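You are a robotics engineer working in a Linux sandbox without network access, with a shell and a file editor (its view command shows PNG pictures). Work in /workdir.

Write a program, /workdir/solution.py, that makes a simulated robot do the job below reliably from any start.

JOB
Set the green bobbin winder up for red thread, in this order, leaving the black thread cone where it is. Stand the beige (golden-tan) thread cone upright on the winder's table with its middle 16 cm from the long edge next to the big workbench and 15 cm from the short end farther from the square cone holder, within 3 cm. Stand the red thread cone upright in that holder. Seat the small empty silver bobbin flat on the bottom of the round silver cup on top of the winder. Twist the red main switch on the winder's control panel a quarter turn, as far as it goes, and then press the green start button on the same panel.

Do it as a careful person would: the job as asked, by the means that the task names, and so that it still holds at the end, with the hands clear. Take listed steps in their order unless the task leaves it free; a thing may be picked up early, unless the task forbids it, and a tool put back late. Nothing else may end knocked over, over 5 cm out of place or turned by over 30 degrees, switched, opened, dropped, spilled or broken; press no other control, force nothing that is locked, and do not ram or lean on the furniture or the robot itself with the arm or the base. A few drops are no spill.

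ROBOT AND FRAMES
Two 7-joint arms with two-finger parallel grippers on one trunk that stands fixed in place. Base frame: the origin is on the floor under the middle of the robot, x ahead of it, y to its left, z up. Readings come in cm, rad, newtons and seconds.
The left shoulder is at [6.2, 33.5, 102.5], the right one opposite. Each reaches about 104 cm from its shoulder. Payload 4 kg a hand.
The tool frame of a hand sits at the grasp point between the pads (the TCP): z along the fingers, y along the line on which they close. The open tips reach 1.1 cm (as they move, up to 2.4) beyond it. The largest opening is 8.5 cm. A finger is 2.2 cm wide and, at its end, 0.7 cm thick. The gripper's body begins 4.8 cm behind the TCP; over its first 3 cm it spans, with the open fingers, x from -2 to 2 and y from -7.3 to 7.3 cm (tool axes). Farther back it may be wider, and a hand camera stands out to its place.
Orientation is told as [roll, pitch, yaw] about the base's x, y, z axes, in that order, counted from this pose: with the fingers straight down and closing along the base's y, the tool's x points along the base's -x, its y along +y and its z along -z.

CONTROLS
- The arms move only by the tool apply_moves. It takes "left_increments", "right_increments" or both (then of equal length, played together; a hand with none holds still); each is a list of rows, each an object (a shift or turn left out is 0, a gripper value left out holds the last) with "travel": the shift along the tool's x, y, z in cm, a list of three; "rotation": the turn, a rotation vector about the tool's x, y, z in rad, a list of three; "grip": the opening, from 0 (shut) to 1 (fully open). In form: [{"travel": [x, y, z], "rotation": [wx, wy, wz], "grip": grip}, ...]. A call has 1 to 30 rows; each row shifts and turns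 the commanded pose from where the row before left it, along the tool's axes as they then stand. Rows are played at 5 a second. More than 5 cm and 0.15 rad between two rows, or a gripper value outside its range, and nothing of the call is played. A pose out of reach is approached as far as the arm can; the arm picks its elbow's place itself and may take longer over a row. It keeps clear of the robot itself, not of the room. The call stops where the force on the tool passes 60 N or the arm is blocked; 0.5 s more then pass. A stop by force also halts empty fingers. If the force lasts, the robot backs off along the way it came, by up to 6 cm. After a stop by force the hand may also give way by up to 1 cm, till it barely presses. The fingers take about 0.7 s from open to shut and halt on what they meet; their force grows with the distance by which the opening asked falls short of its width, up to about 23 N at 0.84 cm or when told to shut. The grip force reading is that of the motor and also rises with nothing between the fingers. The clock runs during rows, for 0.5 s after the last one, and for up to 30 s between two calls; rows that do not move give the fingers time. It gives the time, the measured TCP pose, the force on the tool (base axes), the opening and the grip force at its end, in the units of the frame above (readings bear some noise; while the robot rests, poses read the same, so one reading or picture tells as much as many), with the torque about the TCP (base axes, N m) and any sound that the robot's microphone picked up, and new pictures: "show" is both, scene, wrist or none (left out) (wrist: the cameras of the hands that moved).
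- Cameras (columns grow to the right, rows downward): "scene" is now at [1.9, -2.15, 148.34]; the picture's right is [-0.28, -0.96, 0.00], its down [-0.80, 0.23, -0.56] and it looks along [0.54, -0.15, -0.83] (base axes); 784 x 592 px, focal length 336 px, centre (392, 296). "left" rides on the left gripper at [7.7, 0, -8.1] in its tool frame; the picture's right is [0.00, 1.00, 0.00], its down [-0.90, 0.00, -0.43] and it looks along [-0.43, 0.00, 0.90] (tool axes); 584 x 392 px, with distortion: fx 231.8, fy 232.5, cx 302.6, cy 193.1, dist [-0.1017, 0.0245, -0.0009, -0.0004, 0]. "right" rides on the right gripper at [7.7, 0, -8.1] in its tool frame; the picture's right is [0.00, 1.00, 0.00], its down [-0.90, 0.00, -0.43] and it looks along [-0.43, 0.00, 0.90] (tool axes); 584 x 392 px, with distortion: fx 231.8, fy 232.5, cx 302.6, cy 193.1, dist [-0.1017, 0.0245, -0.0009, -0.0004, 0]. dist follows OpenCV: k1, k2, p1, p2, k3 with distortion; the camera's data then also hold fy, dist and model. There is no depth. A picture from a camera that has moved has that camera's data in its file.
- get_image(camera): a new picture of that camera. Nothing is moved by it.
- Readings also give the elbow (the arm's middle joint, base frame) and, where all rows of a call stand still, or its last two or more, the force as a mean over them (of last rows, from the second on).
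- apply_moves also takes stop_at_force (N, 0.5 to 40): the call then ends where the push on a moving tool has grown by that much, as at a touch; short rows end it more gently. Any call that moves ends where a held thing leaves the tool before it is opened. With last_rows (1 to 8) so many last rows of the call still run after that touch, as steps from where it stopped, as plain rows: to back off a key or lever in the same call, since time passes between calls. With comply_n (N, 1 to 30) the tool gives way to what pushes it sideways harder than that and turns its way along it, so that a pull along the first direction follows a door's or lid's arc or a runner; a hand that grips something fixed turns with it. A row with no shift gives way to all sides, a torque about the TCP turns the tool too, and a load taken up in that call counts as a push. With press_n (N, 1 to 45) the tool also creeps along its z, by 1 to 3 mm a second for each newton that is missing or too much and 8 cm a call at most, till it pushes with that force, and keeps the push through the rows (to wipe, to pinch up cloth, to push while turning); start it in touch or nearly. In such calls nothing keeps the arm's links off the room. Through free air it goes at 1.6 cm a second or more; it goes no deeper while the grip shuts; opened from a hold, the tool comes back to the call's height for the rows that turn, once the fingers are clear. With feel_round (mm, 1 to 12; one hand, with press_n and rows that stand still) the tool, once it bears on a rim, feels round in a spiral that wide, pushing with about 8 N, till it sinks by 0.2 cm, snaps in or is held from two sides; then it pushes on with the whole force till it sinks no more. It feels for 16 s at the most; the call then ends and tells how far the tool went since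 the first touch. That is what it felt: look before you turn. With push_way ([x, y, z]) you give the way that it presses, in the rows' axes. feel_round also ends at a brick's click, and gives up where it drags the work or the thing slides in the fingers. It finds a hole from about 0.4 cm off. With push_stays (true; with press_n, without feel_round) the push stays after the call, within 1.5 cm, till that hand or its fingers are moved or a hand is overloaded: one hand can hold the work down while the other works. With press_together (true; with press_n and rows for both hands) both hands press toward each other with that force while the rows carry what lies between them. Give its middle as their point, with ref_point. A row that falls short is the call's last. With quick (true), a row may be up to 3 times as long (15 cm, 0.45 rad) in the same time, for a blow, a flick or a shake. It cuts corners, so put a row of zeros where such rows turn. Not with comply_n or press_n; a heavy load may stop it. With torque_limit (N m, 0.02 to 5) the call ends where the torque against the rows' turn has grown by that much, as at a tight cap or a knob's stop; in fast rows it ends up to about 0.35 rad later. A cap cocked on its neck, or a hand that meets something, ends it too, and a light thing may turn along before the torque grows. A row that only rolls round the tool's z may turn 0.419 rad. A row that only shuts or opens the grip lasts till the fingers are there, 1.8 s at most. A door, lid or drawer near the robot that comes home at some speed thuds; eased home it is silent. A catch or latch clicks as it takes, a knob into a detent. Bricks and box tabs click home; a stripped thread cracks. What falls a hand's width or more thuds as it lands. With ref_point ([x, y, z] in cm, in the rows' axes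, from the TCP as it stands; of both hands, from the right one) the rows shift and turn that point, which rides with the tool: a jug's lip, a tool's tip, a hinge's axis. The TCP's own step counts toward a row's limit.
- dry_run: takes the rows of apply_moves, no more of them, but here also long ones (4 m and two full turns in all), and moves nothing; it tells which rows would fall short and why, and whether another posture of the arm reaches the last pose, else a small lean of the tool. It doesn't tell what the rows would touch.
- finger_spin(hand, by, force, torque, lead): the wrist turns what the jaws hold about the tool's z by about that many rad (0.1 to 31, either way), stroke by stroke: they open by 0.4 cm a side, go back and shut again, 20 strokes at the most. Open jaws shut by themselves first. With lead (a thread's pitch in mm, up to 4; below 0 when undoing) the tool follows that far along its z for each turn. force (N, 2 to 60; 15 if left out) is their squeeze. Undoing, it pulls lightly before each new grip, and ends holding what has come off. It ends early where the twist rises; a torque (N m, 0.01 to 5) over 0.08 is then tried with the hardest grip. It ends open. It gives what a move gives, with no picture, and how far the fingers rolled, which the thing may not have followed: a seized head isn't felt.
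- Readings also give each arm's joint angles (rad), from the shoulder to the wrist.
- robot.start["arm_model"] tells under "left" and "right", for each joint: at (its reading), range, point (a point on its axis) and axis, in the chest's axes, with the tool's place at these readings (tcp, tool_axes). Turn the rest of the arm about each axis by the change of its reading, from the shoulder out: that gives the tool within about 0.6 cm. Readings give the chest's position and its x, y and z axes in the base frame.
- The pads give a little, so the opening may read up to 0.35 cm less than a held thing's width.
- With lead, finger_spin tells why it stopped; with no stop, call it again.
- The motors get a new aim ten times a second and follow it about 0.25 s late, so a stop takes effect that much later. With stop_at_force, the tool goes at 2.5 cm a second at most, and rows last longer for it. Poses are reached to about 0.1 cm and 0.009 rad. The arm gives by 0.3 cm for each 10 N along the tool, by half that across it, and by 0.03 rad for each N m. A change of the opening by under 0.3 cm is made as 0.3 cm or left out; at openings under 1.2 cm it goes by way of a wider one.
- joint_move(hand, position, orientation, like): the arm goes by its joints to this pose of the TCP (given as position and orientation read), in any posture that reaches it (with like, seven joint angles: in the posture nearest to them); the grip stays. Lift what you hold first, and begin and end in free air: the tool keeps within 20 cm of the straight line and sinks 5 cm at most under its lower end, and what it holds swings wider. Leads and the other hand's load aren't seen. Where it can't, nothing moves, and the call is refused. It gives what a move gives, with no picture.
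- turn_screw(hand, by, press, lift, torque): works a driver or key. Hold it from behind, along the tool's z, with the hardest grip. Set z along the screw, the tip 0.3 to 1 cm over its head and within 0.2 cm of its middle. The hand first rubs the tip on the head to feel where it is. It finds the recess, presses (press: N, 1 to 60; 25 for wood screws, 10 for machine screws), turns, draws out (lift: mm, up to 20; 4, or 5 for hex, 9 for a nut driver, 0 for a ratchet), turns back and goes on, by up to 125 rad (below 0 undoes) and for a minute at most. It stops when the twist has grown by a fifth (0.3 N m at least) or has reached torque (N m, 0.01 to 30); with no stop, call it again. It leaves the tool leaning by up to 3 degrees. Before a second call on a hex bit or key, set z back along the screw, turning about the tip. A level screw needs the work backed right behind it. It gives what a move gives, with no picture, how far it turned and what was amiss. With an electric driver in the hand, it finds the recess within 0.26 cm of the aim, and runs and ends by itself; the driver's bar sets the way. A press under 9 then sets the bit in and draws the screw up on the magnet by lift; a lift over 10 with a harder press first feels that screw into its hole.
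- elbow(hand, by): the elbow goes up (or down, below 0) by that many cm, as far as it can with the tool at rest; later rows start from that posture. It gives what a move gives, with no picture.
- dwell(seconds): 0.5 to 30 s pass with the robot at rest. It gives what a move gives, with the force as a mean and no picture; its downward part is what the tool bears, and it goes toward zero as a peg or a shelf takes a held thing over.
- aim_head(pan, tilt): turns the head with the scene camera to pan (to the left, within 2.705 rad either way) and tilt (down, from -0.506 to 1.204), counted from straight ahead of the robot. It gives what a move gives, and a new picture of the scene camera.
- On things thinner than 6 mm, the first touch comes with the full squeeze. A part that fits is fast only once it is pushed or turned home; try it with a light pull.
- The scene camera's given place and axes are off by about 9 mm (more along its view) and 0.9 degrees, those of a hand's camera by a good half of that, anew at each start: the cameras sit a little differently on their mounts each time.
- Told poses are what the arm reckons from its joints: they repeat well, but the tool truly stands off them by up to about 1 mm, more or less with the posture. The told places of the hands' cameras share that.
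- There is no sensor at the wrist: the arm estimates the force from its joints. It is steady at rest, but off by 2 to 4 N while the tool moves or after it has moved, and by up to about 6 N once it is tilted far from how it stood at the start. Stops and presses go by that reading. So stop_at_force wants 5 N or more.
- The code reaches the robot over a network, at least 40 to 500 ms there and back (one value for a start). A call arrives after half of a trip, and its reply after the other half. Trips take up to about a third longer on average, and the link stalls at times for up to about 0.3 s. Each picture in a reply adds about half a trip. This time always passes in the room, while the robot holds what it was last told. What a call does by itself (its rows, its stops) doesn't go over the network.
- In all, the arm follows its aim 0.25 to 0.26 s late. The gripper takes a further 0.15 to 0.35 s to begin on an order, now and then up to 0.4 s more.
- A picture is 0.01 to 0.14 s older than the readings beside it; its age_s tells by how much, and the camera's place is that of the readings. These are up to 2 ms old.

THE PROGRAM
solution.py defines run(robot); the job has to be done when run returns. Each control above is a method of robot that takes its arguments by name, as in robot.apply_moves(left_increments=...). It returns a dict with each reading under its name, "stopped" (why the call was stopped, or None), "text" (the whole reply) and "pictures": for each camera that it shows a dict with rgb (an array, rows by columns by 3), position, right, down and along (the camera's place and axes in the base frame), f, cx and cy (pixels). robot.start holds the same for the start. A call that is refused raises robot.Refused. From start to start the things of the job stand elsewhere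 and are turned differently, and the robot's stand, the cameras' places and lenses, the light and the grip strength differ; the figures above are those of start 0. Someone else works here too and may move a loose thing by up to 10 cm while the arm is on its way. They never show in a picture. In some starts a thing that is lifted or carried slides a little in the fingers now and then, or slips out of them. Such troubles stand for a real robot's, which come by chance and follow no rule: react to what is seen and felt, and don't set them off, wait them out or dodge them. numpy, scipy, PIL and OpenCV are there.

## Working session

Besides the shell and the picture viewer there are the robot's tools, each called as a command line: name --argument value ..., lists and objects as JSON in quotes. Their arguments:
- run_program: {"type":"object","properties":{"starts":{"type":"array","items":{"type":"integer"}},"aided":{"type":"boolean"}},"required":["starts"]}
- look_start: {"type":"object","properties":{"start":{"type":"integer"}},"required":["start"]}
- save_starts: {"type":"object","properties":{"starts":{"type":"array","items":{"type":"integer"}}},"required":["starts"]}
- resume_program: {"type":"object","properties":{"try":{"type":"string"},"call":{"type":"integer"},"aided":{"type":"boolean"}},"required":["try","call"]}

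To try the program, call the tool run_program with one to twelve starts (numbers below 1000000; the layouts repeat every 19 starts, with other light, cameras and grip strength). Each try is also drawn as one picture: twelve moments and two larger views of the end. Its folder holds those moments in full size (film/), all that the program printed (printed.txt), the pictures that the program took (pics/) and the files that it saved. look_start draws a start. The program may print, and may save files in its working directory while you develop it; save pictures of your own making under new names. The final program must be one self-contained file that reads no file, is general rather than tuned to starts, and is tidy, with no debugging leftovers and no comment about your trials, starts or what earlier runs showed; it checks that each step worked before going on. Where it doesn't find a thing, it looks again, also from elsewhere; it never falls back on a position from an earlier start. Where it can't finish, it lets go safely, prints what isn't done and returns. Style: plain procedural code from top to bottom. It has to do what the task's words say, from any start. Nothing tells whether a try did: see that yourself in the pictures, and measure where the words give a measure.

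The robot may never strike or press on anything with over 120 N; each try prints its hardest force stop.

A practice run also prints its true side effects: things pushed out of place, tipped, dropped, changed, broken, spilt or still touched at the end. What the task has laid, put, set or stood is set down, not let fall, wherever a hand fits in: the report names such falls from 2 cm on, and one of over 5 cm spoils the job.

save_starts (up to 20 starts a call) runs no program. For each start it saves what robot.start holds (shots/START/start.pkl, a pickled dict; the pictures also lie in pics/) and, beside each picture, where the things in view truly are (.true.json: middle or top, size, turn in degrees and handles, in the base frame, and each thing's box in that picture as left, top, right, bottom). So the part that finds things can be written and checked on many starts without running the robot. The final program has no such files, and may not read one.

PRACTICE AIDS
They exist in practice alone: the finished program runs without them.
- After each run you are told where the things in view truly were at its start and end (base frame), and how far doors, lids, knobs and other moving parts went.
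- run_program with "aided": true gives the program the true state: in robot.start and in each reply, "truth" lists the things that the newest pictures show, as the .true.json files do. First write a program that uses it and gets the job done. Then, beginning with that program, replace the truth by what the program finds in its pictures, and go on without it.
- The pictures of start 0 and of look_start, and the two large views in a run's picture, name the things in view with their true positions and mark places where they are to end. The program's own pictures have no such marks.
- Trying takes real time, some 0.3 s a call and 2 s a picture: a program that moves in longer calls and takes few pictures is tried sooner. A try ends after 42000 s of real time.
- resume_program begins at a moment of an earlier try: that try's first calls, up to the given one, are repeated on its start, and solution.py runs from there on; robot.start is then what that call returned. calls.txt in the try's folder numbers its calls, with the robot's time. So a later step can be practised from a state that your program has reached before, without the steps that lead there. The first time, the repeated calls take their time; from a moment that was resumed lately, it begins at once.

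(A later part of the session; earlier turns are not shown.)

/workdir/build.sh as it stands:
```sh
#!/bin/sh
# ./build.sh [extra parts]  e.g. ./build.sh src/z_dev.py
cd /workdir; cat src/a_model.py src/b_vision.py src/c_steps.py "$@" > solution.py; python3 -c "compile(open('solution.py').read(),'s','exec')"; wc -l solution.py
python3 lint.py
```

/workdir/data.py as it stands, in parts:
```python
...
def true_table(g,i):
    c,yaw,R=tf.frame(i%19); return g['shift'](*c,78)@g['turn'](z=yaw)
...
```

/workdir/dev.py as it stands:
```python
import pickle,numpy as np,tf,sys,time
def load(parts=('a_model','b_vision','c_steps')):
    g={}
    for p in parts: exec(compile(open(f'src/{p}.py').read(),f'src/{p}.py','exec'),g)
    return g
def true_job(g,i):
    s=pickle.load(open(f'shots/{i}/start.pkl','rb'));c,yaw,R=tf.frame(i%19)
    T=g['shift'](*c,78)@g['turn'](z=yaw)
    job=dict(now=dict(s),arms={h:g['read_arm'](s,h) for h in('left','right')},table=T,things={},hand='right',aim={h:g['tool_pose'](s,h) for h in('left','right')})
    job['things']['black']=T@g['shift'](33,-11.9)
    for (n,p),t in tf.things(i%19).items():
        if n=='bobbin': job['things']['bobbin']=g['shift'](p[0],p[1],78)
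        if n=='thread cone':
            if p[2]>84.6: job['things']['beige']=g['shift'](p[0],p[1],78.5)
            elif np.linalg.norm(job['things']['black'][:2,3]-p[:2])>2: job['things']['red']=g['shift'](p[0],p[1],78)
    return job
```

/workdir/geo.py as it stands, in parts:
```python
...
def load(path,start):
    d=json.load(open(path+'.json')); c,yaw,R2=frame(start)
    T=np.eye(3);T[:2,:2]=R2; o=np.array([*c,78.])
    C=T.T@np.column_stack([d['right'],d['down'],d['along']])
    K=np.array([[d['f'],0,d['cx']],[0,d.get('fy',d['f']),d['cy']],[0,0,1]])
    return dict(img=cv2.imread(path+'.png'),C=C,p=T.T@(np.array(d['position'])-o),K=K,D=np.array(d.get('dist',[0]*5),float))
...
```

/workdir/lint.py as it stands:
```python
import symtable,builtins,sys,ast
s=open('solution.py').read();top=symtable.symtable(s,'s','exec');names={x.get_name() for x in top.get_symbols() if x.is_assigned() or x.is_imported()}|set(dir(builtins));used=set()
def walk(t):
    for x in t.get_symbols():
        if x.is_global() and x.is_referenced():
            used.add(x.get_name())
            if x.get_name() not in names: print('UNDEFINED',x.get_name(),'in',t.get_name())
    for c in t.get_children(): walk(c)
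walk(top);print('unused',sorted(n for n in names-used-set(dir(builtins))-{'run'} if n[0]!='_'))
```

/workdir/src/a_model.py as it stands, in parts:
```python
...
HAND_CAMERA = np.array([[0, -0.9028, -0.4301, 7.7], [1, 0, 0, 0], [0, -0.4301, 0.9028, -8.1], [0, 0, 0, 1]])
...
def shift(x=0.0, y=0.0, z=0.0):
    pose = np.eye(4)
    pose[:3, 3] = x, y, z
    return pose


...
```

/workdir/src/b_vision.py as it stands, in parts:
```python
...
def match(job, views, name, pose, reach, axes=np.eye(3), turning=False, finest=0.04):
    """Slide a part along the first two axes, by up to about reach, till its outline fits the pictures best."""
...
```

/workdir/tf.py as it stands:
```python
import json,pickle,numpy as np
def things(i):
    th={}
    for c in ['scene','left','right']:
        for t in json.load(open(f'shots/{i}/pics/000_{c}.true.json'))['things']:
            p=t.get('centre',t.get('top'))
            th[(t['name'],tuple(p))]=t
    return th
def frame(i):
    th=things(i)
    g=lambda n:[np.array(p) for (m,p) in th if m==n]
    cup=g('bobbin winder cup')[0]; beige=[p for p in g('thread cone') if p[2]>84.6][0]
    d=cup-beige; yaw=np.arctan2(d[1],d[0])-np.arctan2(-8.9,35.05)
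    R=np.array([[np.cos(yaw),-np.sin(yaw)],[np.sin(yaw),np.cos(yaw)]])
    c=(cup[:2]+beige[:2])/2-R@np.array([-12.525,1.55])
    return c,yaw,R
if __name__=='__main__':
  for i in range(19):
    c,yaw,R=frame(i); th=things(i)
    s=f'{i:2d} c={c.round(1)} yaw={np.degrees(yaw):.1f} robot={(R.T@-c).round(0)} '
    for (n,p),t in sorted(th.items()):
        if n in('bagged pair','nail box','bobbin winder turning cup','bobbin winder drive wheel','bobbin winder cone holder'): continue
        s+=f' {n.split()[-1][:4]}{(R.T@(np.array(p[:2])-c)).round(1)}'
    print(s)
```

```bash
cd /workdir && head -5 runs/020_start140/spy.txt | cut -c1-100; export OMP_NUM_THREADS=1; (python3 t2.py 0 2 4 6 8 10 12 14 16 18 > o1 &) ; python3 t2.py 1 3 5 7 9 11 13 15 17; sleep 20; cat o1
```

```text
#1 image scene
#2 joint r t3.3 [40.02, -46.76, 113.07] F[0.9, -0.4, 1.2] w8.51 g0.0  
#3 joint r t5.6 [50.83, -41.83, 105.52] F[1.7, -0.9, 0.9] w8.51 g0.1  
#4 joint r t7.9 [58.68, -28.84, 99.51] F[1.3, -1.1, 2.5] w8.51 g0.1  
#5 joint r t10.2 [58.88, -6.34, 99.36] F[1.9, -1.3, 3.9] w8.51 g0.1  
1 | beige yaw-106/t45 h4 (-30,6) (-30,-11) (-21,-17) (-15,-17) (9,-13) (12,-1) (26,6) 2s | red yaw-61/t55 h4 (20,-8) (-12,-17) (-21,-17) (-30,-11) (-30,6) 2s | bobbin yaw-46/t10 h6 (15,7) (5,-3) 1s
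3 | beige yaw106/t55 h4 (-30,6) (-30,-11) (-21,-17) (-15,-17) (12,-13) (25,6) 1s | red yaw-14/t55 h4 (24,-14) (15,-11) (-12,-17) (-21,-17) (-30,-11) (-30,6) 1s | bobbin yaw91/t30 h6 (-5,-15) (3,-11) (5,-3) 1s
5 | beige yaw117/t45 h4 (-30,6) (-30,-11) (-21,-17) (-9,-17) (18,-5) (25,6) 1s | red yaw-18/t55 h4 (9,-19) (6,-13) (-12,-17) (-21,-17) (-30,-11) (-30,6) 1s | bobbin yaw102/t20 h6 (-14,-18) (3,-11) (5,-3) 2s
7 | beige yaw86/t55 h4 (-30,6) (-30,-11) (-21,-17) (-12,-17) (6,-13) (26,7) 1s | red yaw41/t63 h4 (23,-10) (-15,-17) (-21,-17) (-30,-11) (-30,6) 1s | bobbin yaw86/t20 h6 (18,2) (5,-3) 2s
9 | beige yaw-45/t55 h4 (-30,6) (-30,-11) (-21,-17) (-12,-17) (9,-11) (15,5) (25,7) 1s | red yaw-15/t45 h5 (22,-4) (15,-11) (-12,-17) (-21,-17) (-30,-11) (-30,6) 1s | bobbin yaw-15/t10 h6 (9,-15) (5,-3) 1s
11 | beige yaw-62/t55 h4 (-30,6) (-30,-11) (-21,-17) (-12,-17) (6,-13) (12,-1) (25,6) 1s | red yaw-47/t55 h4 (19,-9) (-12,-17) (-21,-17) (-30,-11) (-30,6) 2s | bobbin yaw88/t30 h6 (-6,-14) (3,-13) (5,-3) 1s
13 | beige yaw-88/t55 h4 (-30,6) (-30,-11) (-21,-17) (-12,-17) (6,-13) (25,6) 1s | red yaw-73/t55 h4 (17,-16) (9,-13) (-15,-17) (-21,-17) (-30,-11) (-30,6) 1s | bobbin yaw-88/t10 h6 (7,-10) (5,-3) 2s
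15 | beige yaw89/t45 h4 (-30,6) (-30,-11) (-21,-17) (-15,-17) (-3,-15) (18,-1) (25,6) 1s | red yaw-31/t45 h4 (10,-17) (6,-13) (-12,-17) (-21,-17) (-30,-11) (-30,6) 1s | bobbin yaw-61/t10 h6 (-3,-15) (3,-11) (5,-3) 2s
17 | beige yaw-82/t55 h4 (-30,6) (-30,-11) (-21,-17) (-15,-17) (9,-13) (18,9) (25,7) 1s | red yaw38/t63 h4 (23,-4) (15,-11) (-12,-17) (-21,-17) (-30,-11) (-30,6) 1s | bobbin yaw53/t10 h6 (-6,-13) (3,-13) (5,-3) 1s
0 | beige yaw99/t55 h4 (-30,6) (-30,-11) (-21,-17) (-12,-17) (6,-13) (12,-3) (25,6) 1s | red yaw-21/t45 h4 (19,-10) (-12,-17) (-21,-17) (-30,-11) (-30,6) 1s | bobbin yaw-51/t10 h6 (-16,-17) (3,-11) (5,-3) 2s
2 | beige yaw-44/t45 h4 (-30,6) (-30,-11) (-21,-17) (-12,-17) (6,-13) (25,6) 2s | red yaw-59/t55 h4 (17,-19) (12,-13) (-15,-17) (-21,-17) (-30,-11) (-30,6) 1s | bobbin yaw-59/t10 h6 (12,-9) (5,-3) 1s
4 | beige yaw100/t55 h4 (-30,6) (-30,-11) (-21,-17) (-12,-17) (15,-11) (25,6) 1s | red yaw-20/t45 h4 (21,-18) (18,-11) (-12,-17) (-21,-17) (-30,-11) (-30,6) 2s | bobbin yaw100/t20 h6 (-9,-15) (3,-13) (5,-3) 2s
6 | beige yaw-63/t55 h4 (-30,6) (-30,-11) (-21,-17) (-12,-17) (6,-13) (21,5) (25,6) 2s | red yaw-33/t55 h4 (23,-8) (15,-13) (-15,-17) (-21,-17) (-30,-11) (-30,6) 1s | bobbin yaw87/t30 h6 (10,-8) (5,-3) 1s
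8 | beige yaw-64/t55 h4 (-30,6) (-30,-11) (-21,-17) (-12,-17) (3,-13) (9,-5) (25,6) 1s | red yaw-49/t45 h4 (15,-12) (-15,-17) (-21,-17) (-30,-11) (-30,6) 1s | bobbin yaw-79/t10 h6 (-10,-14) (3,-13) (5,-3) 1s
10 | beige yaw101/t45 h4 (-30,6) (-30,-11) (-21,-17) (-12,-17) (6,-13) (25,6) 1s | red yaw-19/t45 h4 (16,-16) (15,-13) (-15,-17) (-21,-17) (-30,-11) (-30,6) 1s | bobbin yaw86/t30 h6 (9,-8) (5,-3) 1s
12 | beige yaw100/t55 h4 (-30,6) (-30,-11) (-21,-17) (-15,-17) (6,-13) (12,1) (25,6) 1s | red yaw40/t55 h4 (19,-7) (15,-11) (-15,-17) (-21,-17) (-30,-11) (-30,6) 1s | bobbin yaw10/t10 h6 (-7,-19) (3,-11) (5,-3) 2s
14 | beige yaw-125/t63 h4 (-30,6) (-30,-11) (-21,-17) (-12,-17) (9,-11) (26,6) 1s | red yaw-65/t55 h4 (17,-18) (15,-11) (-12,-17) (-21,-17) (-30,-11) (-30,6) 2s | bobbin yaw-5/t10 h6 (14,5) (5,-3) 1s
16 | beige yaw138/t45 h4 (-30,6) (-30,-11) (-21,-17) (-15,-17) (6,-13) (25,6) 2s | red yaw-27/t45 h4 (22,-11) (-15,-17) (-21,-17) (-30,-11) (-30,6) 1s | bobbin yaw-27/t10 h6 (-5,-19) (3,-11) (5,-3) 3s
18 | beige yaw148/t45 h4 (-30,6) (-30,-11) (-21,-17) (-12,-17) (6,-13) (18,5) (25,6) 1s | red yaw58/t45 h4 (22,-7) (15,-11) (-12,-17) (-21,-17) (-30,-11) (-30,6) 1s | bobbin yaw103/t30 h6 (-14,-14) (3,-13) (5,-3) 1s
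```

```bash
cd /workdir && ./build.sh && awk 'length>120' solution.py; cp solution.py final_021.py
```

```text
1501 solution.py
unused []
```

run_program --starts '[212,213,214,215,216,217,218,219,220,221,222,223]'

```text
start 212: the program ran to its end; ended at 331 s after 171 calls; force stops 0; side effects: none; picture: runs/021_start212/film.png
truly, at the start (base frame, cm): thread cone middle [38.4, 1.3, 84.9], turned 0.0 degrees; winder table top [68.3, -5.0, 78.0], turned 180.0 degrees; thread cone middle [92.0, -19.4, 84.4], turned 70.0 degrees; bobbin winder cone holder top [38.4, 1.3, 78.5], turned 0.0 degrees; bobbin middle [63.5, -17.6, 78.7], turned 156.0 degrees; bobbin winder cup top [73.3, -8.0, 81.6], turned 0.0 degrees; bobbin winder main switch middle [51.5, -13.3, 87.4], turned to -0.0 degrees (shut 0.0, open 90.0); bobbin winder start button middle [61.0, -12.5, 87.5], slid to -0.0 (shut 0.0, open 0.4); bobbin winder drive wheel middle [70.6, 3.0, 86.5], turned to -0.0 degrees (shut 0.0, open 360.0)
truly, at the end (base frame, cm): thread cone middle [93.3, 0.7, 84.4], turned 30.0 degrees; winder table top [68.3, -5.0, 78.0], turned 180.0 degrees; thread cone middle [38.5, 1.3, 84.9], turned 71.0 degrees; bobbin middle [73.3, -8.0, 82.3], turned 18.0 degrees; bobbin winder cup top [73.3, -8.0, 81.6], turned -141.0 degrees; bobbin winder main switch middle [51.6, -13.3, 87.4], turned to 90.0 degrees (shut 0.0, open 90.0); bobbin winder start button middle [61.0, -12.5, 87.5], slid to -0.0 (shut 0.0, open 0.4); bobbin winder turning cup middle [73.3, -8.0, 81.5], turned to 3819.6 degrees (shut 0.0, open 360.0); lining scraps middle [49.1, 65.3, 92.5], turned 84.0 degrees; bagged pair middle [63.1, 61.1, 104.5], turned 69.0 degrees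; bobbin winder drive wheel middle [70.6, 3.0, 86.5], turned to 8386.9 degrees (shut 0.0, open 360.0); court shoe middle [53.3, 79.1, 94.1], turned 4.0 degrees; bagged pair middle [68.2, 50.3, 93.4], turned -21.0 degrees; thread cone middle [101.2, -17.2, 84.4], turned 90.0 degrees
truly, parts that move: bobbin winder main switch turns from 0 (shut) to 90 (open) degrees: -0 at the start, -0 to 90 on the way, 90 at the end; bobbin winder start button slides from 0 (shut) to 4 (open) mm: -0 at the start, -0 to 4 on the way, -0 at the end; bobbin winder drive wheel turns from 0 (shut) to 360 (open) degrees: -0 at the start, -0 to 8386.9 on the way, 8386.9 at the end; bobbin winder turning cup turns from 0 (shut) to 360 (open) degrees: 0 at the start, -1.7 to 3819.6 on the way, 3819.6 at the end
All done

start 213: the program ran to its end; ended at 345 s after 172 calls; force stops 0; side effects: none; picture: runs/021_start213/film.png
truly, at the start (base frame, cm): thread cone middle [32.8, -0.2, 84.9], turned 5.0 degrees; winder table top [63.2, -3.5, 78.0], turned -175.0 degrees; thread cone middle [85.7, -20.0, 84.4], turned 45.0 degrees; bobbin winder cone holder top [32.8, -0.2, 78.5], turned 5.0 degrees; bobbin middle [55.4, -19.2, 78.7], turned -37.0 degrees; bobbin winder cup top [68.5, -6.0, 81.6], turned 5.0 degrees; bobbin winder main switch middle [47.4, -13.4, 87.4], turned to -0.0 degrees (shut 0.0, open 90.0); bobbin winder start button middle [56.7, -11.7, 87.5], slid to -0.0 (shut 0.0, open 0.4); bobbin winder drive wheel middle [64.8, 4.7, 86.5], turned to -0.0 degrees (shut 0.0, open 360.0)
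truly, at the end (base frame, cm): thread cone middle [87.7, 4.4, 84.4], turned -77.0 degrees; winder table top [63.2, -3.5, 78.0], turned -175.0 degrees; thread cone middle [32.8, -0.1, 84.9], turned 30.0 degrees; bobbin middle [68.5, -5.9, 82.3], turned -137.0 degrees; bobbin winder cup top [68.5, -6.0, 81.6], turned -110.0 degrees; bobbin winder main switch middle [47.4, -13.4, 87.4], turned to 90.0 degrees (shut 0.0, open 90.0); bobbin winder start button middle [56.7, -11.7, 87.5], slid to -0.0 (shut 0.0, open 0.4); bobbin winder turning cup middle [68.5, -6.0, 81.5], turned to 3845.0 degrees (shut 0.0, open 360.0); bobbin winder drive wheel middle [64.8, 4.7, 86.5], turned to 8482.9 degrees (shut 0.0, open 360.0); lining scraps middle [37.2, 64.5, 92.5], turned 90.0 degrees; bagged pair middle [51.5, 61.8, 104.5], turned 75.0 degrees; thread cone middle [97.2, -12.5, 84.4], turned 95.0 degrees
truly, parts that move: bobbin winder main switch turns from 0 (shut) to 90 (open) degrees: -0 at the start, -0 to 90 on the way, 90 at the end; bobbin winder start button slides from 0 (shut) to 4 (open) mm: -0 at the start, -0 to 4 on the way, -0 at the end; bobbin winder drive wheel turns from 0 (shut) to 360 (open) degrees: -0 at the start, -0 to 8482.9 on the way, 8482.9 at the end; bobbin winder turning cup turns from 0 (shut) to 360 (open) degrees: 0 at the start, 0 to 3845 on the way, 3845 at the end
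All done

start 214: the program ran to its end; ended at 356 s after 155 calls; force stops 0; side effects: none; picture: runs/021_start214/film.png
truly, at the start (base frame, cm): thread cone middle [33.1, -3.6, 84.9], turned 3.0 degrees; winder table top [63.4, -8.1, 78.0], turned -177.0 degrees; thread cone middle [73.0, -26.9, 84.4], turned 96.0 degrees; bobbin middle [50.4, -26.5, 78.7], turned -51.0 degrees; bobbin winder cup top [68.6, -10.8, 81.6], turned 3.0 degrees; bobbin winder main switch middle [47.1, -17.4, 87.4], turned to -0.0 degrees (shut 0.0, open 90.0); bobbin winder start button middle [56.5, -16.0, 87.5], slid to -0.0 (shut 0.0, open 0.4); bobbin winder drive wheel middle [65.2, 0.1, 86.5], turned to -0.0 degrees (shut 0.0, open 360.0); bobbin winder turning cup middle [68.6, -10.8, 81.5], turned to 0.0 degrees (shut 0.0, open 360.0); bagged pair middle [60.0, 47.1, 93.4], turned -17.0 degrees
truly, at the end (base frame, cm): thread cone middle [88.1, -0.9, 84.4], turned -59.0 degrees; winder table top [63.4, -8.1, 78.0], turned -177.0 degrees; thread cone middle [33.1, -3.7, 84.9], turned 51.0 degrees; bobbin middle [68.7, -10.9, 82.3], turned 149.0 degrees; bobbin winder cup top [68.6, -10.8, 81.6], turned -125.0 degrees; bobbin winder main switch middle [47.2, -17.4, 87.4], turned to 90.0 degrees (shut 0.0, open 90.0); bobbin winder start button middle [56.5, -16.0, 87.5], slid to -0.0 (shut 0.0, open 0.4); bobbin winder turning cup middle [68.6, -10.8, 81.5], turned to 3831.7 degrees (shut 0.0, open 360.0); bobbin winder drive wheel middle [65.2, 0.1, 86.5], turned to 8415.9 degrees (shut 0.0, open 360.0); court shoe middle [43.4, 75.0, 94.1], turned 8.0 degrees; lining scraps middle [40.0, 60.9, 92.5], turned 88.0 degrees; bagged pair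 middle [54.2, 57.6, 104.5], turned 73.0 degrees; thread cone middle [97.0, -18.3, 84.4], turned 93.0 degrees
truly, parts that move: bobbin winder main switch turns from 0 (shut) to 90 (open) degrees: -0 at the start, -0 to 90 on the way, 90 at the end; bobbin winder start button slides from 0 (shut) to 4 (open) mm: -0 at the start, -0 to 3.6 on the way, -0 at the end; bobbin winder drive wheel turns from 0 (shut) to 360 (open) degrees: -0 at the start, -0 to 8415.9 on the way, 8415.9 at the end; bobbin winder turning cup turns from 0 (shut) to 360 (open) degrees: 0 at the start, 0 to 3831.7 on the way, 3831.7 at the end
All done

start 215: the program ran to its end; ended at 271 s after 147 calls; force stops 0; side effects: none; picture: runs/021_start215/film.png
truly, at the start (base frame, cm): thread cone middle [35.3, -11.3, 84.9], turned 3.0 degrees; thread cone middle [89.2, -22.1, 84.4], turned -130.0 degrees; bobbin winder cone holder top [35.3, -11.3, 78.5], turned 3.0 degrees; bobbin middle [75.8, -23.2, 78.7], turned 124.0 degrees; bobbin winder cup top [70.8, -18.1, 81.6], turned 3.0 degrees; bobbin winder main switch middle [49.4, -24.9, 87.4], turned to -0.0 degrees (shut 0.0, open 90.0); bobbin winder start button middle [58.8, -23.4, 87.5], slid to -0.0 (shut 0.0, open 0.4); bobbin winder drive wheel middle [67.4, -7.3, 86.5], turned to -0.0 degrees (shut 0.0, open 360.0); bobbin winder turning cup middle [70.8, -18.1, 81.5], turned to 0.0 degrees (shut 0.0, open 360.0)
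truly, at the end (base frame, cm): thread cone middle [90.3, -8.0, 84.4], turned -57.0 degrees; winder table top [65.6, -15.4, 78.0], turned -177.0 degrees; thread cone middle [35.1, -11.3, 84.9], turned -161.0 degrees; bobbin middle [70.5, -18.0, 82.3], turned -173.0 degrees; bobbin winder cup top [70.8, -18.1, 81.6], turned 51.0 degrees; bobbin winder main switch middle [49.5, -24.9, 87.4], turned to 90.0 degrees (shut 0.0, open 90.0); bobbin winder start button middle [58.8, -23.4, 87.5], slid to -0.0 (shut 0.0, open 0.4); bobbin winder turning cup middle [70.8, -18.1, 81.5], turned to 2927.1 degrees (shut 0.0, open 360.0); bobbin winder drive wheel middle [67.4, -7.3, 86.5], turned to 6366.7 degrees (shut 0.0, open 360.0); court shoe middle [44.9, 67.5, 94.1], turned 8.0 degrees; lining scraps middle [41.7, 53.3, 92.5], turned 88.0 degrees; bagged pair middle [44.6, 82.9, 93.9], turned -168.0 degrees; thread cone middle [99.3, -25.4, 84.4], turned 93.0 degrees; bagged pair middle [55.9, 50.1, 104.5], turned 73.0 degrees
truly, parts that move: bobbin winder main switch turns from 0 (shut) to 90 (open) degrees: -0 at the start, -0 to 90 on the way, 90 at the end; bobbin winder start button slides from 0 (shut) to 4 (open) mm: -0 at the start, -0 to 3.2 on the way, -0 at the end; bobbin winder drive wheel turns from 0 (shut) to 360 (open) degrees: -0 at the start, -0 to 6366.7 on the way, 6366.7 at the end; bobbin winder turning cup turns from 0 (shut) to 360 (open) degrees: 0 at the start, 0 to 2927.1 on the way, 2927.1 at the end
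All done

start 216: the program ran to its end; ended at 289 s after 149 calls; force stops 0; side effects: none; picture: runs/021_start216/film.png
truly, at the start (base frame, cm): thread cone middle [86.7, -16.5, 84.9], turned -131.0 degrees; winder table top [62.5, -35.2, 78.0], turned 49.0 degrees; thread cone middle [39.7, -45.5, 84.4], turned 75.0 degrees; bobbin winder cone holder top [86.7, -16.5, 78.5], turned -131.0 degrees; bobbin middle [52.2, -50.0, 78.7], turned -47.0 degrees; bobbin winder cup top [56.9, -37.0, 81.6], turned -131.0 degrees; bobbin winder main switch middle [67.1, -17.0, 87.4], turned to -0.0 degrees (shut 0.0, open 90.0); bobbin winder start button middle [61.6, -24.7, 87.5], slid to -0.0 (shut 0.0, open 0.4); thread cone middle [31.7, -52.1, 84.4], turned -41.0 degrees; bobbin winder turning cup middle [56.9, -37.0, 81.5], turned to 0.0 degrees (shut 0.0, open 360.0); bobbin winder drive wheel middle [67.0, -42.1, 86.5], turned to -0.0 degrees (shut 0.0, open 360.0)
truly, at the end (base frame, cm): thread cone middle [50.1, -58.9, 84.4], turned -131.0 degrees; winder table top [62.5, -35.2, 78.0], turned 49.0 degrees; thread cone middle [87.0, -16.7, 84.9], turned -15.0 degrees; bobbin winder cone holder top [86.7, -16.5, 78.5], turned -131.0 degrees; bobbin middle [57.0, -37.1, 82.3], turned -65.0 degrees; bobbin winder cup top [56.9, -37.0, 81.6], turned 178.0 degrees; bobbin winder main switch middle [67.1, -17.1, 87.4], turned to 90.0 degrees (shut 0.0, open 90.0); bobbin winder start button middle [61.6, -24.7, 87.5], slid to -0.0 (shut 0.0, open 0.4); bobbin winder turning cup middle [56.9, -37.0, 81.5], turned to 3189.1 degrees (shut 0.0, open 360.0); bobbin winder drive wheel middle [67.0, -42.1, 86.5], turned to 6940.0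 degrees (shut 0.0, open 360.0); thread cone middle [31.7, -52.1, 84.4], turned -41.0 degrees
truly, parts that move: bobbin winder main switch turns from 0 (shut) to 90 (open) degrees: -0 at the start, -0 to 90 on the way, 90 at the end; bobbin winder start button slides from 0 (shut) to 4 (open) mm: -0 at the start, -0 to 3.6 on the way, -0 at the end; bobbin winder turning cup turns from 0 (shut) to 360 (open) degrees: 0 at the start, -1.9 to 3189.1 on the way, 3189.1 at the end; bobbin winder drive wheel turns from 0 (shut) to 360 (open) degrees: -0 at the start, -0 to 6940 on the way, 6940 at the end
All done

start 217: the program ran to its end; ended at 287 s after 154 calls; force stops 0; side effects: none; picture: runs/021_start217/film.png
truly, at the start (base frame, cm): thread cone middle [42.5, -15.2, 84.9], turned 4.0 degrees; thread cone middle [88.9, -30.0, 84.4], turned -21.0 degrees; bobbin winder cone holder top [42.5, -15.2, 78.5], turned 4.0 degrees; bobbin middle [64.0, -33.7, 78.7], turned 59.0 degrees; bobbin winder cup top [78.1, -21.7, 81.6], turned 4.0 degrees; bobbin winder main switch middle [56.8, -28.7, 87.4], turned to -0.0 degrees (shut 0.0, open 90.0); bobbin winder start button middle [66.1, -27.1, 87.5], slid to -0.0 (shut 0.0, open 0.4); bobbin winder drive wheel middle [74.6, -10.9, 86.5], turned to -0.0 degrees (shut 0.0, open 360.0); bagged pair middle [68.5, 36.1, 93.4], turned -16.0 degrees
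truly, at the end (base frame, cm): thread cone middle [97.5, -11.4, 84.4], turned -56.0 degrees; thread cone middle [42.5, -15.1, 84.9], turned 23.0 degrees; bobbin middle [78.1, -21.7, 82.3], turned -7.0 degrees; bobbin winder cup top [78.1, -21.7, 81.6], turned -106.0 degrees; bobbin winder main switch middle [56.8, -28.6, 87.4], turned to 90.0 degrees (shut 0.0, open 90.0); bobbin winder start button middle [66.1, -27.1, 87.5], slid to -0.0 (shut 0.0, open 0.4); bobbin winder turning cup middle [78.1, -21.7, 81.5], turned to 3850.1 degrees (shut 0.0, open 360.0); bobbin winder drive wheel middle [74.6, -10.9, 86.5], turned to 8537.7 degrees (shut 0.0, open 360.0); court shoe middle [51.4, 63.7, 94.1], turned 9.0 degrees; bagged pair middle [50.8, 79.1, 93.9], turned -167.0 degrees; lining scraps middle [48.2, 49.5, 92.5], turned 89.0 degrees; thread cone middle [106.6, -28.7, 84.4], turned 94.0 degrees; bagged pair middle [62.5, 46.4, 104.5], turned 74.0 degrees
truly, parts that move: bobbin winder main switch turns from 0 (shut) to 90 (open) degrees: -0 at the start, -0 to 90 on the way, 90 at the end; bobbin winder start button slides from 0 (shut) to 4 (open) mm: -0 at the start, -0 to 3.8 on the way, -0 at the end; bobbin winder drive wheel turns from 0 (shut) to 360 (open) degrees: -0 at the start, -0 to 8537.7 on the way, 8537.7 at the end; bobbin winder turning cup turns from 0 (shut) to 360 (open) degrees: 0 at the start, 0 to 3850.1 on the way, 3850.1 at the end
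All done

start 218: the program ran to its end; ended at 274 s after 155 calls; force stops 0; side effects: none; picture: runs/021_start218/film.png
truly, at the start (base frame, cm): thread cone middle [41.9, -6.8, 84.9], turned 0.0 degrees; winder table top [71.9, -12.9, 78.0], turned 180.0 degrees; thread cone middle [94.1, -17.2, 84.4], turned 163.0 degrees; bobbin middle [81.2, -28.1, 78.7], turned -166.0 degrees; bobbin winder cup top [76.9, -16.0, 81.6], turned 0.0 degrees; bobbin winder main switch middle [55.2, -21.3, 87.4], turned to -0.0 degrees (shut 0.0, open 90.0); bobbin winder start button middle [64.6, -20.5, 87.5], slid to -0.0 (shut 0.0, open 0.4); bobbin winder drive wheel middle [74.2, -5.0, 86.5], turned to -0.0 degrees (shut 0.0, open 360.0)
truly, at the end (base frame, cm): thread cone middle [97.5, -6.1, 84.4], turned 40.0 degrees; winder table top [71.9, -12.9, 78.0], turned 180.0 degrees; thread cone middle [42.2, -6.8, 84.9], turned 148.0 degrees; bobbin middle [77.0, -15.9, 82.3], turned 145.0 degrees; bobbin winder cup top [76.9, -16.0, 81.6], turned -56.0 degrees; bobbin winder main switch middle [55.2, -21.3, 87.4], turned to 90.0 degrees (shut 0.0, open 90.0); bobbin winder start button middle [64.6, -20.5, 87.5], slid to -0.0 (shut 0.0, open 0.4); bobbin winder turning cup middle [76.9, -16.0, 81.5], turned to 3184.4 degrees (shut 0.0, open 360.0); lining scraps middle [52.5, 57.3, 92.5], turned 84.0 degrees; bobbin winder drive wheel middle [74.2, -5.0, 86.5], turned to 6926.5 degrees (shut 0.0, open 360.0); bagged pair middle [66.5, 53.1, 104.5], turned 69.0 degrees; bagged pair middle [71.7, 42.4, 93.4], turned -21.0 degrees; thread cone middle [104.9, -25.1, 84.4], turned 90.0 degrees
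truly, parts that move: bobbin winder main switch turns from 0 (shut) to 90 (open) degrees: -0 at the start, -0 to 90 on the way, 90 at the end; bobbin winder start button slides from 0 (shut) to 4 (open) mm: -0 at the start, -0 to 3.6 on the way, -0 at the end; bobbin winder drive wheel turns from 0 (shut) to 360 (open) degrees: -0 at the start, -0 to 6926.5 on the way, 6926.5 at the end; bobbin winder turning cup turns from 0 (shut) to 360 (open) degrees: 0 at the start, -0.3 to 3184.4 on the way, 3184.4 at the end
All done

start 219: the program ran to its end; ended at 308 s after 152 calls; force stops 0; side effects: none; picture: runs/021_start219/film.png
truly, at the start (base frame, cm): thread cone middle [33.8, 6.4, 84.9], turned 4.0 degrees; winder table top [64.1, 2.3, 78.0], turned -176.0 degrees; thread cone middle [81.4, -12.8, 84.4], turned 150.0 degrees; bobbin winder cone holder top [33.8, 6.4, 78.5], turned 4.0 degrees; bobbin middle [73.2, -5.4, 78.7], turned 118.0 degrees; bobbin winder cup top [69.3, -0.3, 81.6], turned 4.0 degrees; bobbin winder main switch middle [48.0, -7.2, 87.4], turned to -0.0 degrees (shut 0.0, open 90.0); bobbin winder start button middle [57.3, -5.7, 87.5], slid to -0.0 (shut 0.0, open 0.4); bobbin winder drive wheel middle [65.9, 10.5, 86.5], turned to -0.0 degrees (shut 0.0, open 360.0); bobbin winder turning cup middle [69.3, -0.3, 81.5], turned to 0.0 degrees (shut 0.0, open 360.0)
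truly, at the end (base frame, cm): thread cone middle [88.8, 9.7, 84.4], turned -74.0 degrees; winder table top [64.1, 2.3, 78.0], turned -176.0 degrees; thread cone middle [34.0, 6.3, 84.9], turned 135.0 degrees; bobbin middle [69.2, -0.4, 82.3], turned 6.0 degrees; bobbin winder cup top [69.3, -0.3, 81.6], turned -107.0 degrees; bobbin winder main switch middle [48.0, -7.2, 87.4], turned to 90.0 degrees (shut 0.0, open 90.0); bobbin winder start button middle [57.3, -5.7, 87.5], slid to -0.0 (shut 0.0, open 0.4); lining scraps middle [40.0, 71.0, 92.5], turned 88.0 degrees; bobbin winder turning cup middle [69.3, -0.3, 81.5], turned to 3848.9 degrees (shut 0.0, open 360.0); bagged pair middle [54.2, 67.9, 104.5], turned 73.0 degrees; bobbin winder drive wheel middle [65.9, 10.5, 86.5], turned to 8528.3 degrees (shut 0.0, open 360.0); bagged pair middle [60.1, 57.5, 93.4], turned -17.0 degrees; thread cone middle [97.8, -7.6, 84.4], turned 94.0 degrees
truly, parts that move: bobbin winder main switch turns from 0 (shut) to 90 (open) degrees: -0 at the start, -0 to 90 on the way, 90 at the end; bobbin winder start button slides from 0 (shut) to 4 (open) mm: -0 at the start, -0 to 3.8 on the way, -0 at the end; bobbin winder drive wheel turns from 0 (shut) to 360 (open) degrees: -0 at the start, -0 to 8528.3 on the way, 8528.3 at the end; bobbin winder turning cup turns from 0 (shut) to 360 (open) degrees: 0 at the start, 0 to 3848.9 on the way, 3848.9 at the end
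All done

start 220: the program ran to its end; ended at 313 s after 156 calls; force stops 0; side effects: none; picture: runs/021_start220/film.png
truly, at the start (base frame, cm): thread cone middle [38.5, -8.6, 84.9], turned 2.0 degrees; winder table top [68.7, -13.7, 78.0], turned -178.0 degrees; thread cone middle [87.9, -22.2, 84.4], turned -60.0 degrees; bobbin winder cone holder top [38.5, -8.6, 78.5], turned 2.0 degrees; bobbin middle [62.7, -26.1, 78.7], turned 159.0 degrees; bobbin winder cup top [73.8, -16.5, 81.6], turned 2.0 degrees; bobbin winder main switch middle [52.3, -22.7, 87.4], turned to -0.0 degrees (shut 0.0, open 90.0); bobbin winder start button middle [61.7, -21.5, 87.5], slid to -0.0 (shut 0.0, open 0.4); bobbin winder drive wheel middle [70.7, -5.6, 86.5], turned to -0.0 degrees (shut 0.0, open 360.0); bobbin winder turning cup middle [73.8, -16.5, 81.5], turned to 0.0 degrees (shut 0.0, open 360.0); bagged pair middle [66.4, 41.6, 93.4], turned -19.0 degrees
truly, at the end (base frame, cm): thread cone middle [93.7, -7.0, 84.4], turned -74.0 degrees; winder table top [68.7, -13.7, 78.0], turned -178.0 degrees; thread cone middle [38.6, -8.6, 84.9], turned -91.0 degrees; bobbin middle [73.9, -16.5, 82.3], turned 22.0 degrees; bobbin winder cup top [73.8, -16.5, 81.6], turned -136.0 degrees; bobbin winder main switch middle [52.3, -22.7, 87.4], turned to 90.0 degrees (shut 0.0, open 90.0); bobbin winder start button middle [61.7, -21.5, 87.5], slid to -0.0 (shut 0.0, open 0.4); bobbin winder turning cup middle [73.8, -16.5, 81.5], turned to 3821.8 degrees (shut 0.0, open 360.0); bobbin winder drive wheel middle [70.7, -5.6, 86.5], turned to 8386.9 degrees (shut 0.0, open 360.0); lining scraps middle [46.7, 55.7, 92.5], turned 87.0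 degrees; bagged pair middle [60.8, 52.1, 104.5], turned 71.0 degrees; thread cone middle [102.1, -24.6, 84.4], turned 92.0 degrees
truly, parts that move: bobbin winder main switch turns from 0 (shut) to 90 (open) degrees: -0 at the start, -0 to 90 on the way, 90 at the end; bobbin winder start button slides from 0 (shut) to 4 (open) mm: -0 at the start, -0 to 3.7 on the way, -0 at the end; bobbin winder drive wheel turns from 0 (shut) to 360 (open) degrees: -0 at the start, -0 to 8386.9 on the way, 8386.9 at the end; bobbin winder turning cup turns from 0 (shut) to 360 (open) degrees: 0 at the start, 0 to 3821.8 on the way, 3821.8 at the end
All done

start 221: the program ran to its end; ended at 318 s after 160 calls; force stops 0; side effects: none; picture: runs/021_start221/film.png
truly, at the start (base frame, cm): thread cone middle [39.4, 2.9, 84.9], turned 6.0 degrees; winder table top [69.8, -0.2, 78.0], turned -174.0 degrees; thread cone middle [89.4, -5.7, 84.4], turned 121.0 degrees; bobbin winder cone holder top [39.4, 2.9, 78.5], turned 6.0 degrees; bobbin middle [64.3, -19.9, 78.7], turned -87.0 degrees; bobbin winder cup top [75.1, -2.7, 81.6], turned 6.0 degrees; bobbin winder main switch middle [54.0, -10.2, 87.4], turned to -0.0 degrees (shut 0.0, open 90.0); bobbin winder start button middle [63.3, -8.4, 87.5], slid to -0.0 (shut 0.0, open 0.4); bobbin winder drive wheel middle [71.3, 8.0, 86.5], turned to -0.0 degrees (shut 0.0, open 360.0); bobbin winder turning cup middle [75.1, -2.7, 81.5], turned to 0.0 degrees (shut 0.0, open 360.0)
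truly, at the end (base frame, cm): thread cone middle [94.4, 8.1, 84.4], turned -55.0 degrees; winder table top [69.8, -0.2, 78.0], turned -174.0 degrees; thread cone middle [39.5, 2.9, 84.9], turned 121.0 degrees; bobbin middle [75.1, -2.6, 82.3], turned -160.0 degrees; bobbin winder cup top [75.1, -2.7, 81.6], turned -94.0 degrees; bobbin winder main switch middle [54.1, -10.2, 87.4], turned to 90.0 degrees (shut 0.0, open 90.0); bobbin winder start button middle [63.3, -8.4, 87.5], slid to -0.0 (shut 0.0, open 0.4); bobbin winder turning cup middle [75.1, -2.7, 81.5], turned to 3500.7 degrees (shut 0.0, open 360.0); lining scraps middle [43.3, 67.6, 92.5], turned 90.0 degrees; bobbin winder drive wheel middle [71.3, 8.0, 86.5], turned to 7604.7 degrees (shut 0.0, open 360.0); bagged pair middle [57.7, 65.0, 104.5], turned 75.0 degrees; bagged pair middle [63.9, 54.8, 93.4], turned -15.0 degrees; thread cone middle [103.8, -8.9, 84.4], turned 96.0 degrees
truly, parts that move: bobbin winder main switch turns from 0 (shut) to 90 (open) degrees: -0 at the start, -0 to 90 on the way, 90 at the end; bobbin winder start button slides from 0 (shut) to 4 (open) mm: -0 at the start, -0 to 4 on the way, -0 at the end; bobbin winder drive wheel turns from 0 (shut) to 360 (open) degrees: -0 at the start, -0 to 7604.7 on the way, 7604.7 at the end; bobbin winder turning cup turns from 0 (shut) to 360 (open) degrees: 0 at the start, 0 to 3500.7 on the way, 3500.7 at the end
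All done

start 222: the program ran to its end; ended at 267 s after 150 calls; force stops 0; side effects: none; picture: runs/021_start222/film.png
truly, at the start (base frame, cm): thread cone middle [36.2, -25.0, 84.9], turned -2.0 degrees; thread cone middle [82.5, -48.4, 84.4], turned 164.0 degrees; bobbin middle [72.8, -42.3, 78.7], turned -149.0 degrees; bobbin winder cup top [70.9, -34.9, 81.6], turned -2.0 degrees; bobbin winder main switch middle [49.1, -39.8, 87.4], turned to -0.0 degrees (shut 0.0, open 90.0); bobbin winder start button middle [58.5, -39.1, 87.5], slid to -0.0 (shut 0.0, open 0.4); bagged pair middle [67.0, 23.5, 93.4], turned -22.0 degrees; bobbin winder drive wheel middle [68.5, -23.8, 86.5], turned to -0.0 degrees (shut 0.0, open 360.0)
truly, at the end (base frame, cm): thread cone middle [91.4, -26.5, 84.4], turned -50.0 degrees; thread cone middle [36.3, -24.8, 84.9], turned -153.0 degrees; bobbin middle [71.1, -34.7, 82.3], turned -132.0 degrees; bobbin winder cup top [70.9, -34.9, 81.6], turned 44.0 degrees; bobbin winder main switch middle [49.1, -39.8, 87.4], turned to 90.0 degrees (shut 0.0, open 90.0); bobbin winder start button middle [58.5, -39.1, 87.5], slid to -0.0 (shut 0.0, open 0.4); bobbin winder turning cup middle [70.9, -34.9, 81.5], turned to 3645.4 degrees (shut 0.0, open 360.0); bobbin winder drive wheel middle [68.5, -23.8, 86.5], turned to 7933.8 degrees (shut 0.0, open 360.0); court shoe middle [52.6, 52.6, 94.1], turned 3.0 degrees; thread cone middle [98.7, -44.6, 84.4], turned 88.0 degrees
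truly, parts that move: bobbin winder main switch turns from 0 (shut) to 90 (open) degrees: -0 at the start, -0 to 90 on the way, 90 at the end; bobbin winder start button slides from 0 (shut) to 4 (open) mm: -0 at the start, -0 to 3.8 on the way, -0 at the end; bobbin winder drive wheel turns from 0 (shut) to 360 (open) degrees: -0 at the start, -0 to 7933.8 on the way, 7933.8 at the end; bobbin winder turning cup turns from 0 (shut) to 360 (open) degrees: 0 at the start, 0 to 3645.4 on the way, 3645.4 at the end
All done

start 223: the program ran to its end; ended at 247 s after 150 calls; force stops 0; side effects: none; picture: runs/021_start223/film.png
truly, at the start (base frame, cm): thread cone middle [33.8, -26.7, 84.9], turned 5.0 degrees; thread cone middle [83.0, -46.5, 84.4], turned -83.0 degrees; bobbin middle [77.8, -23.8, 78.7], turned 25.0 degrees; bobbin winder cup top [69.4, -32.8, 81.6], turned 5.0 degrees; bobbin winder main switch middle [48.2, -40.0, 87.4], turned to -0.0 degrees (shut 0.0, open 90.0); bobbin winder start button middle [57.5, -38.4, 87.5], slid to -0.0 (shut 0.0, open 0.4); bobbin winder drive wheel middle [65.7, -22.1, 86.5], turned to -0.0 degrees (shut 0.0, open 360.0); bobbin winder turning cup middle [69.4, -32.8, 81.5], turned to 0.0 degrees (shut 0.0, open 360.0); bagged pair middle [59.0, 24.8, 93.4], turned -16.0 degrees
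truly, at the end (base frame, cm): thread cone middle [89.8, -22.3, 84.4], turned -40.0 degrees; thread cone middle [33.8, -26.7, 84.9], turned -38.0 degrees; bobbin middle [69.4, -32.9, 82.3], turned 63.0 degrees; bobbin winder cup top [69.4, -32.8, 81.6], turned 63.0 degrees; bobbin winder main switch middle [48.2, -40.0, 87.4], turned to 90.0 degrees (shut 0.0, open 90.0); bobbin winder start button middle [57.5, -38.4, 87.5], slid to -0.0 (shut 0.0, open 0.4); bobbin winder turning cup middle [69.4, -32.8, 81.5], turned to 3658.4 degrees (shut 0.0, open 360.0); bobbin winder drive wheel middle [65.7, -22.1, 86.5], turned to 7953.4 degrees (shut 0.0, open 360.0); court shoe middle [41.5, 52.2, 94.1], turned 9.0 degrees; lining scraps middle [38.6, 38.0, 92.5], turned 89.0 degrees; thread cone middle [98.0, -39.4, 84.4], turned 95.0 degrees
truly, parts that move: bobbin winder main switch turns from 0 (shut) to 90 (open) degrees: -0 at the start, -0 to 90 on the way, 90 at the end; bobbin winder start button slides from 0 (shut) to 4 (open) mm: -0 at the start, -0 to 4 on the way, -0 at the end; bobbin winder drive wheel turns from 0 (shut) to 360 (open) degrees: -0 at the start, -0 to 7953.4 on the way, 7953.4 at the end; bobbin winder turning cup turns from 0 (shut) to 360 (open) degrees: 0 at the start, 0 to 3658.4 on the way, 3658.4 at the end; heel nailer ram slides from 0 (shut) to 170 (open) mm: -0 at the start, -0 to -0 on the way, -0 at the end
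All done
```

```bash
cd /workdir && cat > k3.py <<'EOF'
import tf,numpy as np
D={212:((93.3,.7),(38.5,1.3),(73.3,-8)),213:((87.7,4.4),(32.8,-.1),(68.5,-5.9)),214:((88.1,-.9),(33.1,-3.7),(68.7,-10.9)),215:((90.3,-8),(35.1,-11.3),(70.5,-18)),216:((50.1,-58.9),(87,-16.7),(57,-37.1)),217:((97.5,-11.4),(42.5,-15.1),(78.1,-21.7)),218:((97.5,-6.1),(42.2,-6.8),(77,-15.9)),219:((88.8,9.7),(34,6.3),(69.2,-.4)),220:((93.7,-7),(38.6,-8.6),(73.9,-16.5)),221:((94.4,8.1),(39.5,2.9),(75.1,-2.6)),222:((91.4,-26.5),(36.3,-24.8),(71.1,-34.7)),223:((89.8,-22.3),(33.8,-26.7),(69.4,-32.9))}
for s,v in D.items():
    c,yaw,_=tf.frame(s%19);R=np.array([[np.cos(yaw),-np.sin(yaw)],[np.sin(yaw),np.cos(yaw)]])
    u=(np.array(v)-c)@R
    print(s,'beige from long edge %.1f, from end %.1f'%(22-u[0,1],40-u[0,0]),'off',np.linalg.norm(u-[(25,6),(-30.03,6.05),(4.97,-2.88)],axis=1).round(1))
EOF
python3 k3.py; ls runs/021_start212; sed -n 20,26p runs/021_start212/calls.txt | cut -c1-200; grep -il "thud\|leaves\|left the\|slip" runs/021_*/calls.txt; grep -h -o "stopped.*" runs/021_*/calls.txt | sed 's/[0-9]\+/N/g' | cut -c1-120| sort | uniq -c
```

```text
212 beige from long edge 16.0, from end 15.1 off [0.1 0.1 0. ]
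213 beige from long edge 16.2, from end 15.0 off [0.2 0.1 0.1]
214 beige from long edge 16.0, from end 15.0 off [0.  0.2 0.2]
215 beige from long edge 16.0, from end 14.9 off [0.1 0.2 0.3]
216 beige from long edge 15.6, from end 14.0 off [1.  0.3 0.1]
217 beige from long edge 15.9, from end 14.9 off [0.1 0.1 0. ]
218 beige from long edge 14.8, from end 14.5 off [1.3 0.3 0.2]
219 beige from long edge 16.1, from end 14.9 off [0.1 0.3 0.1]
220 beige from long edge 16.0, from end 14.8 off [0.2 0.1 0.1]
221 beige from long edge 16.0, from end 14.8 off [0.2 0.1 0.1]
222 beige from long edge 15.9, from end 14.8 off [0.2 0.2 0.3]
223 beige from long edge 16.1, from end 13.8 off [1.2 0.  0.1]
calls.txt
film
film.png
pics
printed.txt
solution.py
20 53.4 s get_image
21 54.1 s get_image
22 59.4 s joint_move
23 62.1 s joint_move
24 64.8 s joint_move
25 67.5 s joint_move
26 67.7 s get_image
```

View /workdir/runs/021_start213/film.png

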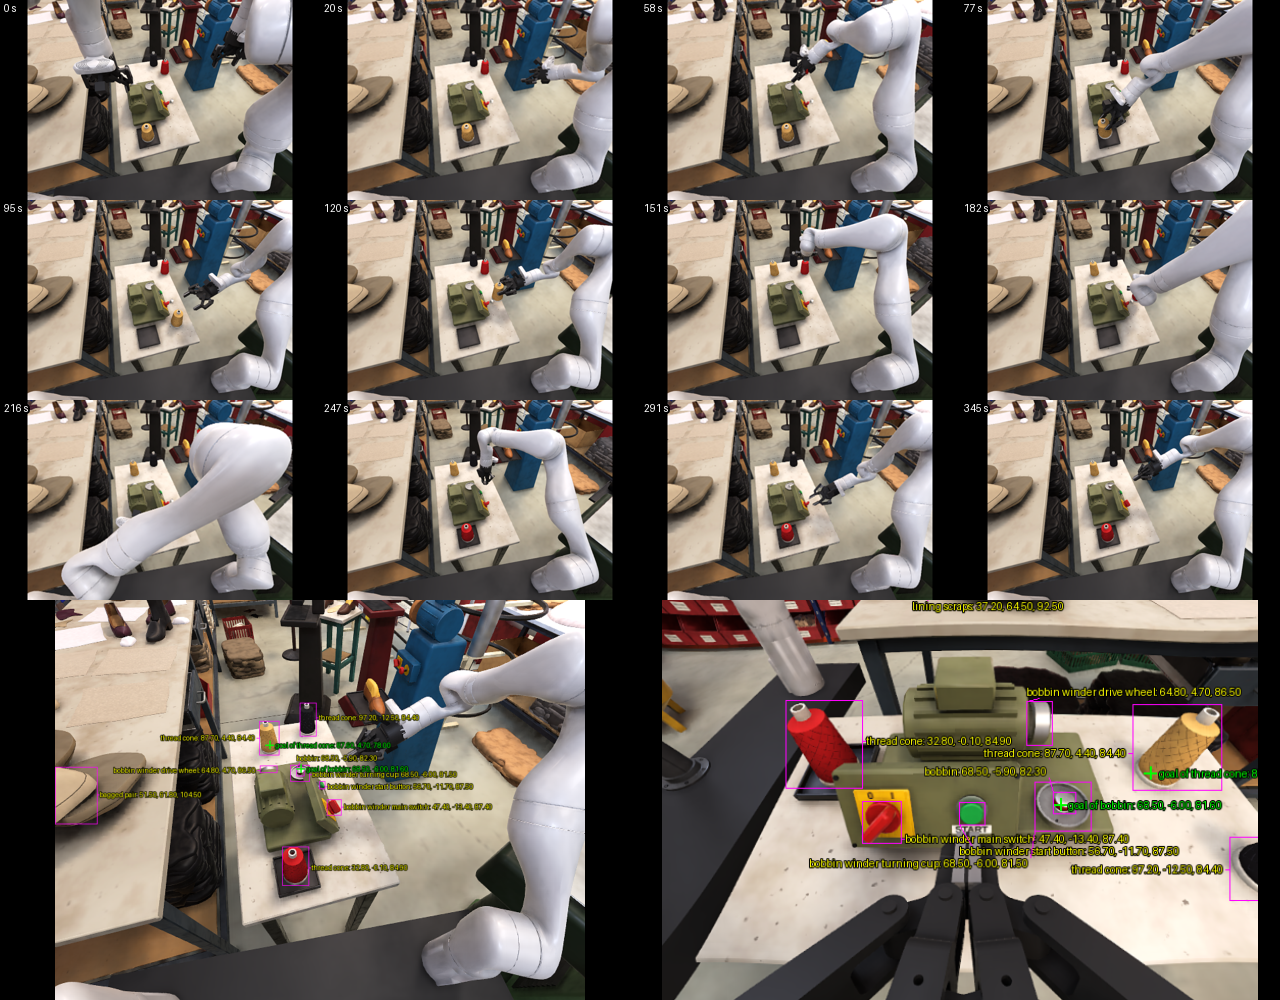

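```bash
cd /workdir && ls runs/021_start213/pics | head -6; cat > k4.py <<'EOF'
import glob,re,json,sys
from data import *
g=load();globals().update(g)
for r in sorted(glob.glob('runs/'+sys.argv[1]+'_start*')):
    i=int(r.split('start')[1]);T=np.linalg.inv(true_table(g,i))
    s=''.join({'get_image':'i','apply_moves':'a','joint_move':'j'}.get(l.split()[3],'?') for l in open(r+'/calls.txt') if re.match(r'\d+ [\d.]+ s',l))
    js=[j for j in sorted(glob.glob(r+'/pics/*.json')) if 'true' not in j];js=js[len(js)-s.count('i'):]
    o=[]
    for m in re.finditer('jiii+aai+aaa',s):
        k=s[:m.end()].count('i')-1;d=json.load(open(js[k]));P=shift(*d['position']);P[:3,:3]=np.transpose([d['right'],d['down'],d['along']])
        o.append((js[k][-14:-11],(T@P@np.linalg.inv(HAND_CAMERA))[:3,3].round().astype(int).tolist()))
    print(i,len(o),o)
EOF
python3 k4.py 021
```

```text
000_left.json
000_left.png
000_right.json
000_right.png
000_scene.json
000_scene.png
212 3 [('054', [-32, 7, 14]), ('088', [22, -13, 13]), ('128', [-5, -15, 5])]
213 4 [('032', [-29, 4, 14]), ('057', [-25, -16, 14]), ('090', [19, -18, 13]), ('126', [-9, -15, 6])]
214 3 [('033', [-29, 4, 14]), ('071', [6, -19, 13]), ('108', [-12, -19, 6])]
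215 3 [('030', [-30, 4, 14]), ('069', [21, -7, 13]), ('105', [10, -10, 6])]
216 3 [('024', [-28, 6, 14]), ('053', [23, -9, 14]), ('089', [18, 0, 6])]
217 3 [('029', [-30, 4, 14]), ('067', [13, -14, 13]), ('104', [-10, -13, 6])]
218 3 [('031', [-32, 8, 14]), ('069', [20, -3, 13]), ('107', [8, -15, 6])]
219 3 [('031', [-29, 4, 14]), ('069', [14, -16, 13]), ('108', [9, -11, 6])]
220 3 [('031', [-29, 4, 14]), ('075', [17, -8, 13]), ('111', [-6, -14, 6])]
221 3 [('033', [-30, 3, 14]), ('074', [17, -7, 13]), ('114', [-8, -19, 6])]
222 3 [('033', [-30, 3, 14]), ('069', [15, -18, 13]), ('109', [7, -11, 6])]
223 3 [('033', [-30, 3, 14]), ('068', [15, -20, 13]), ('107', [13, 5, 6])]
```

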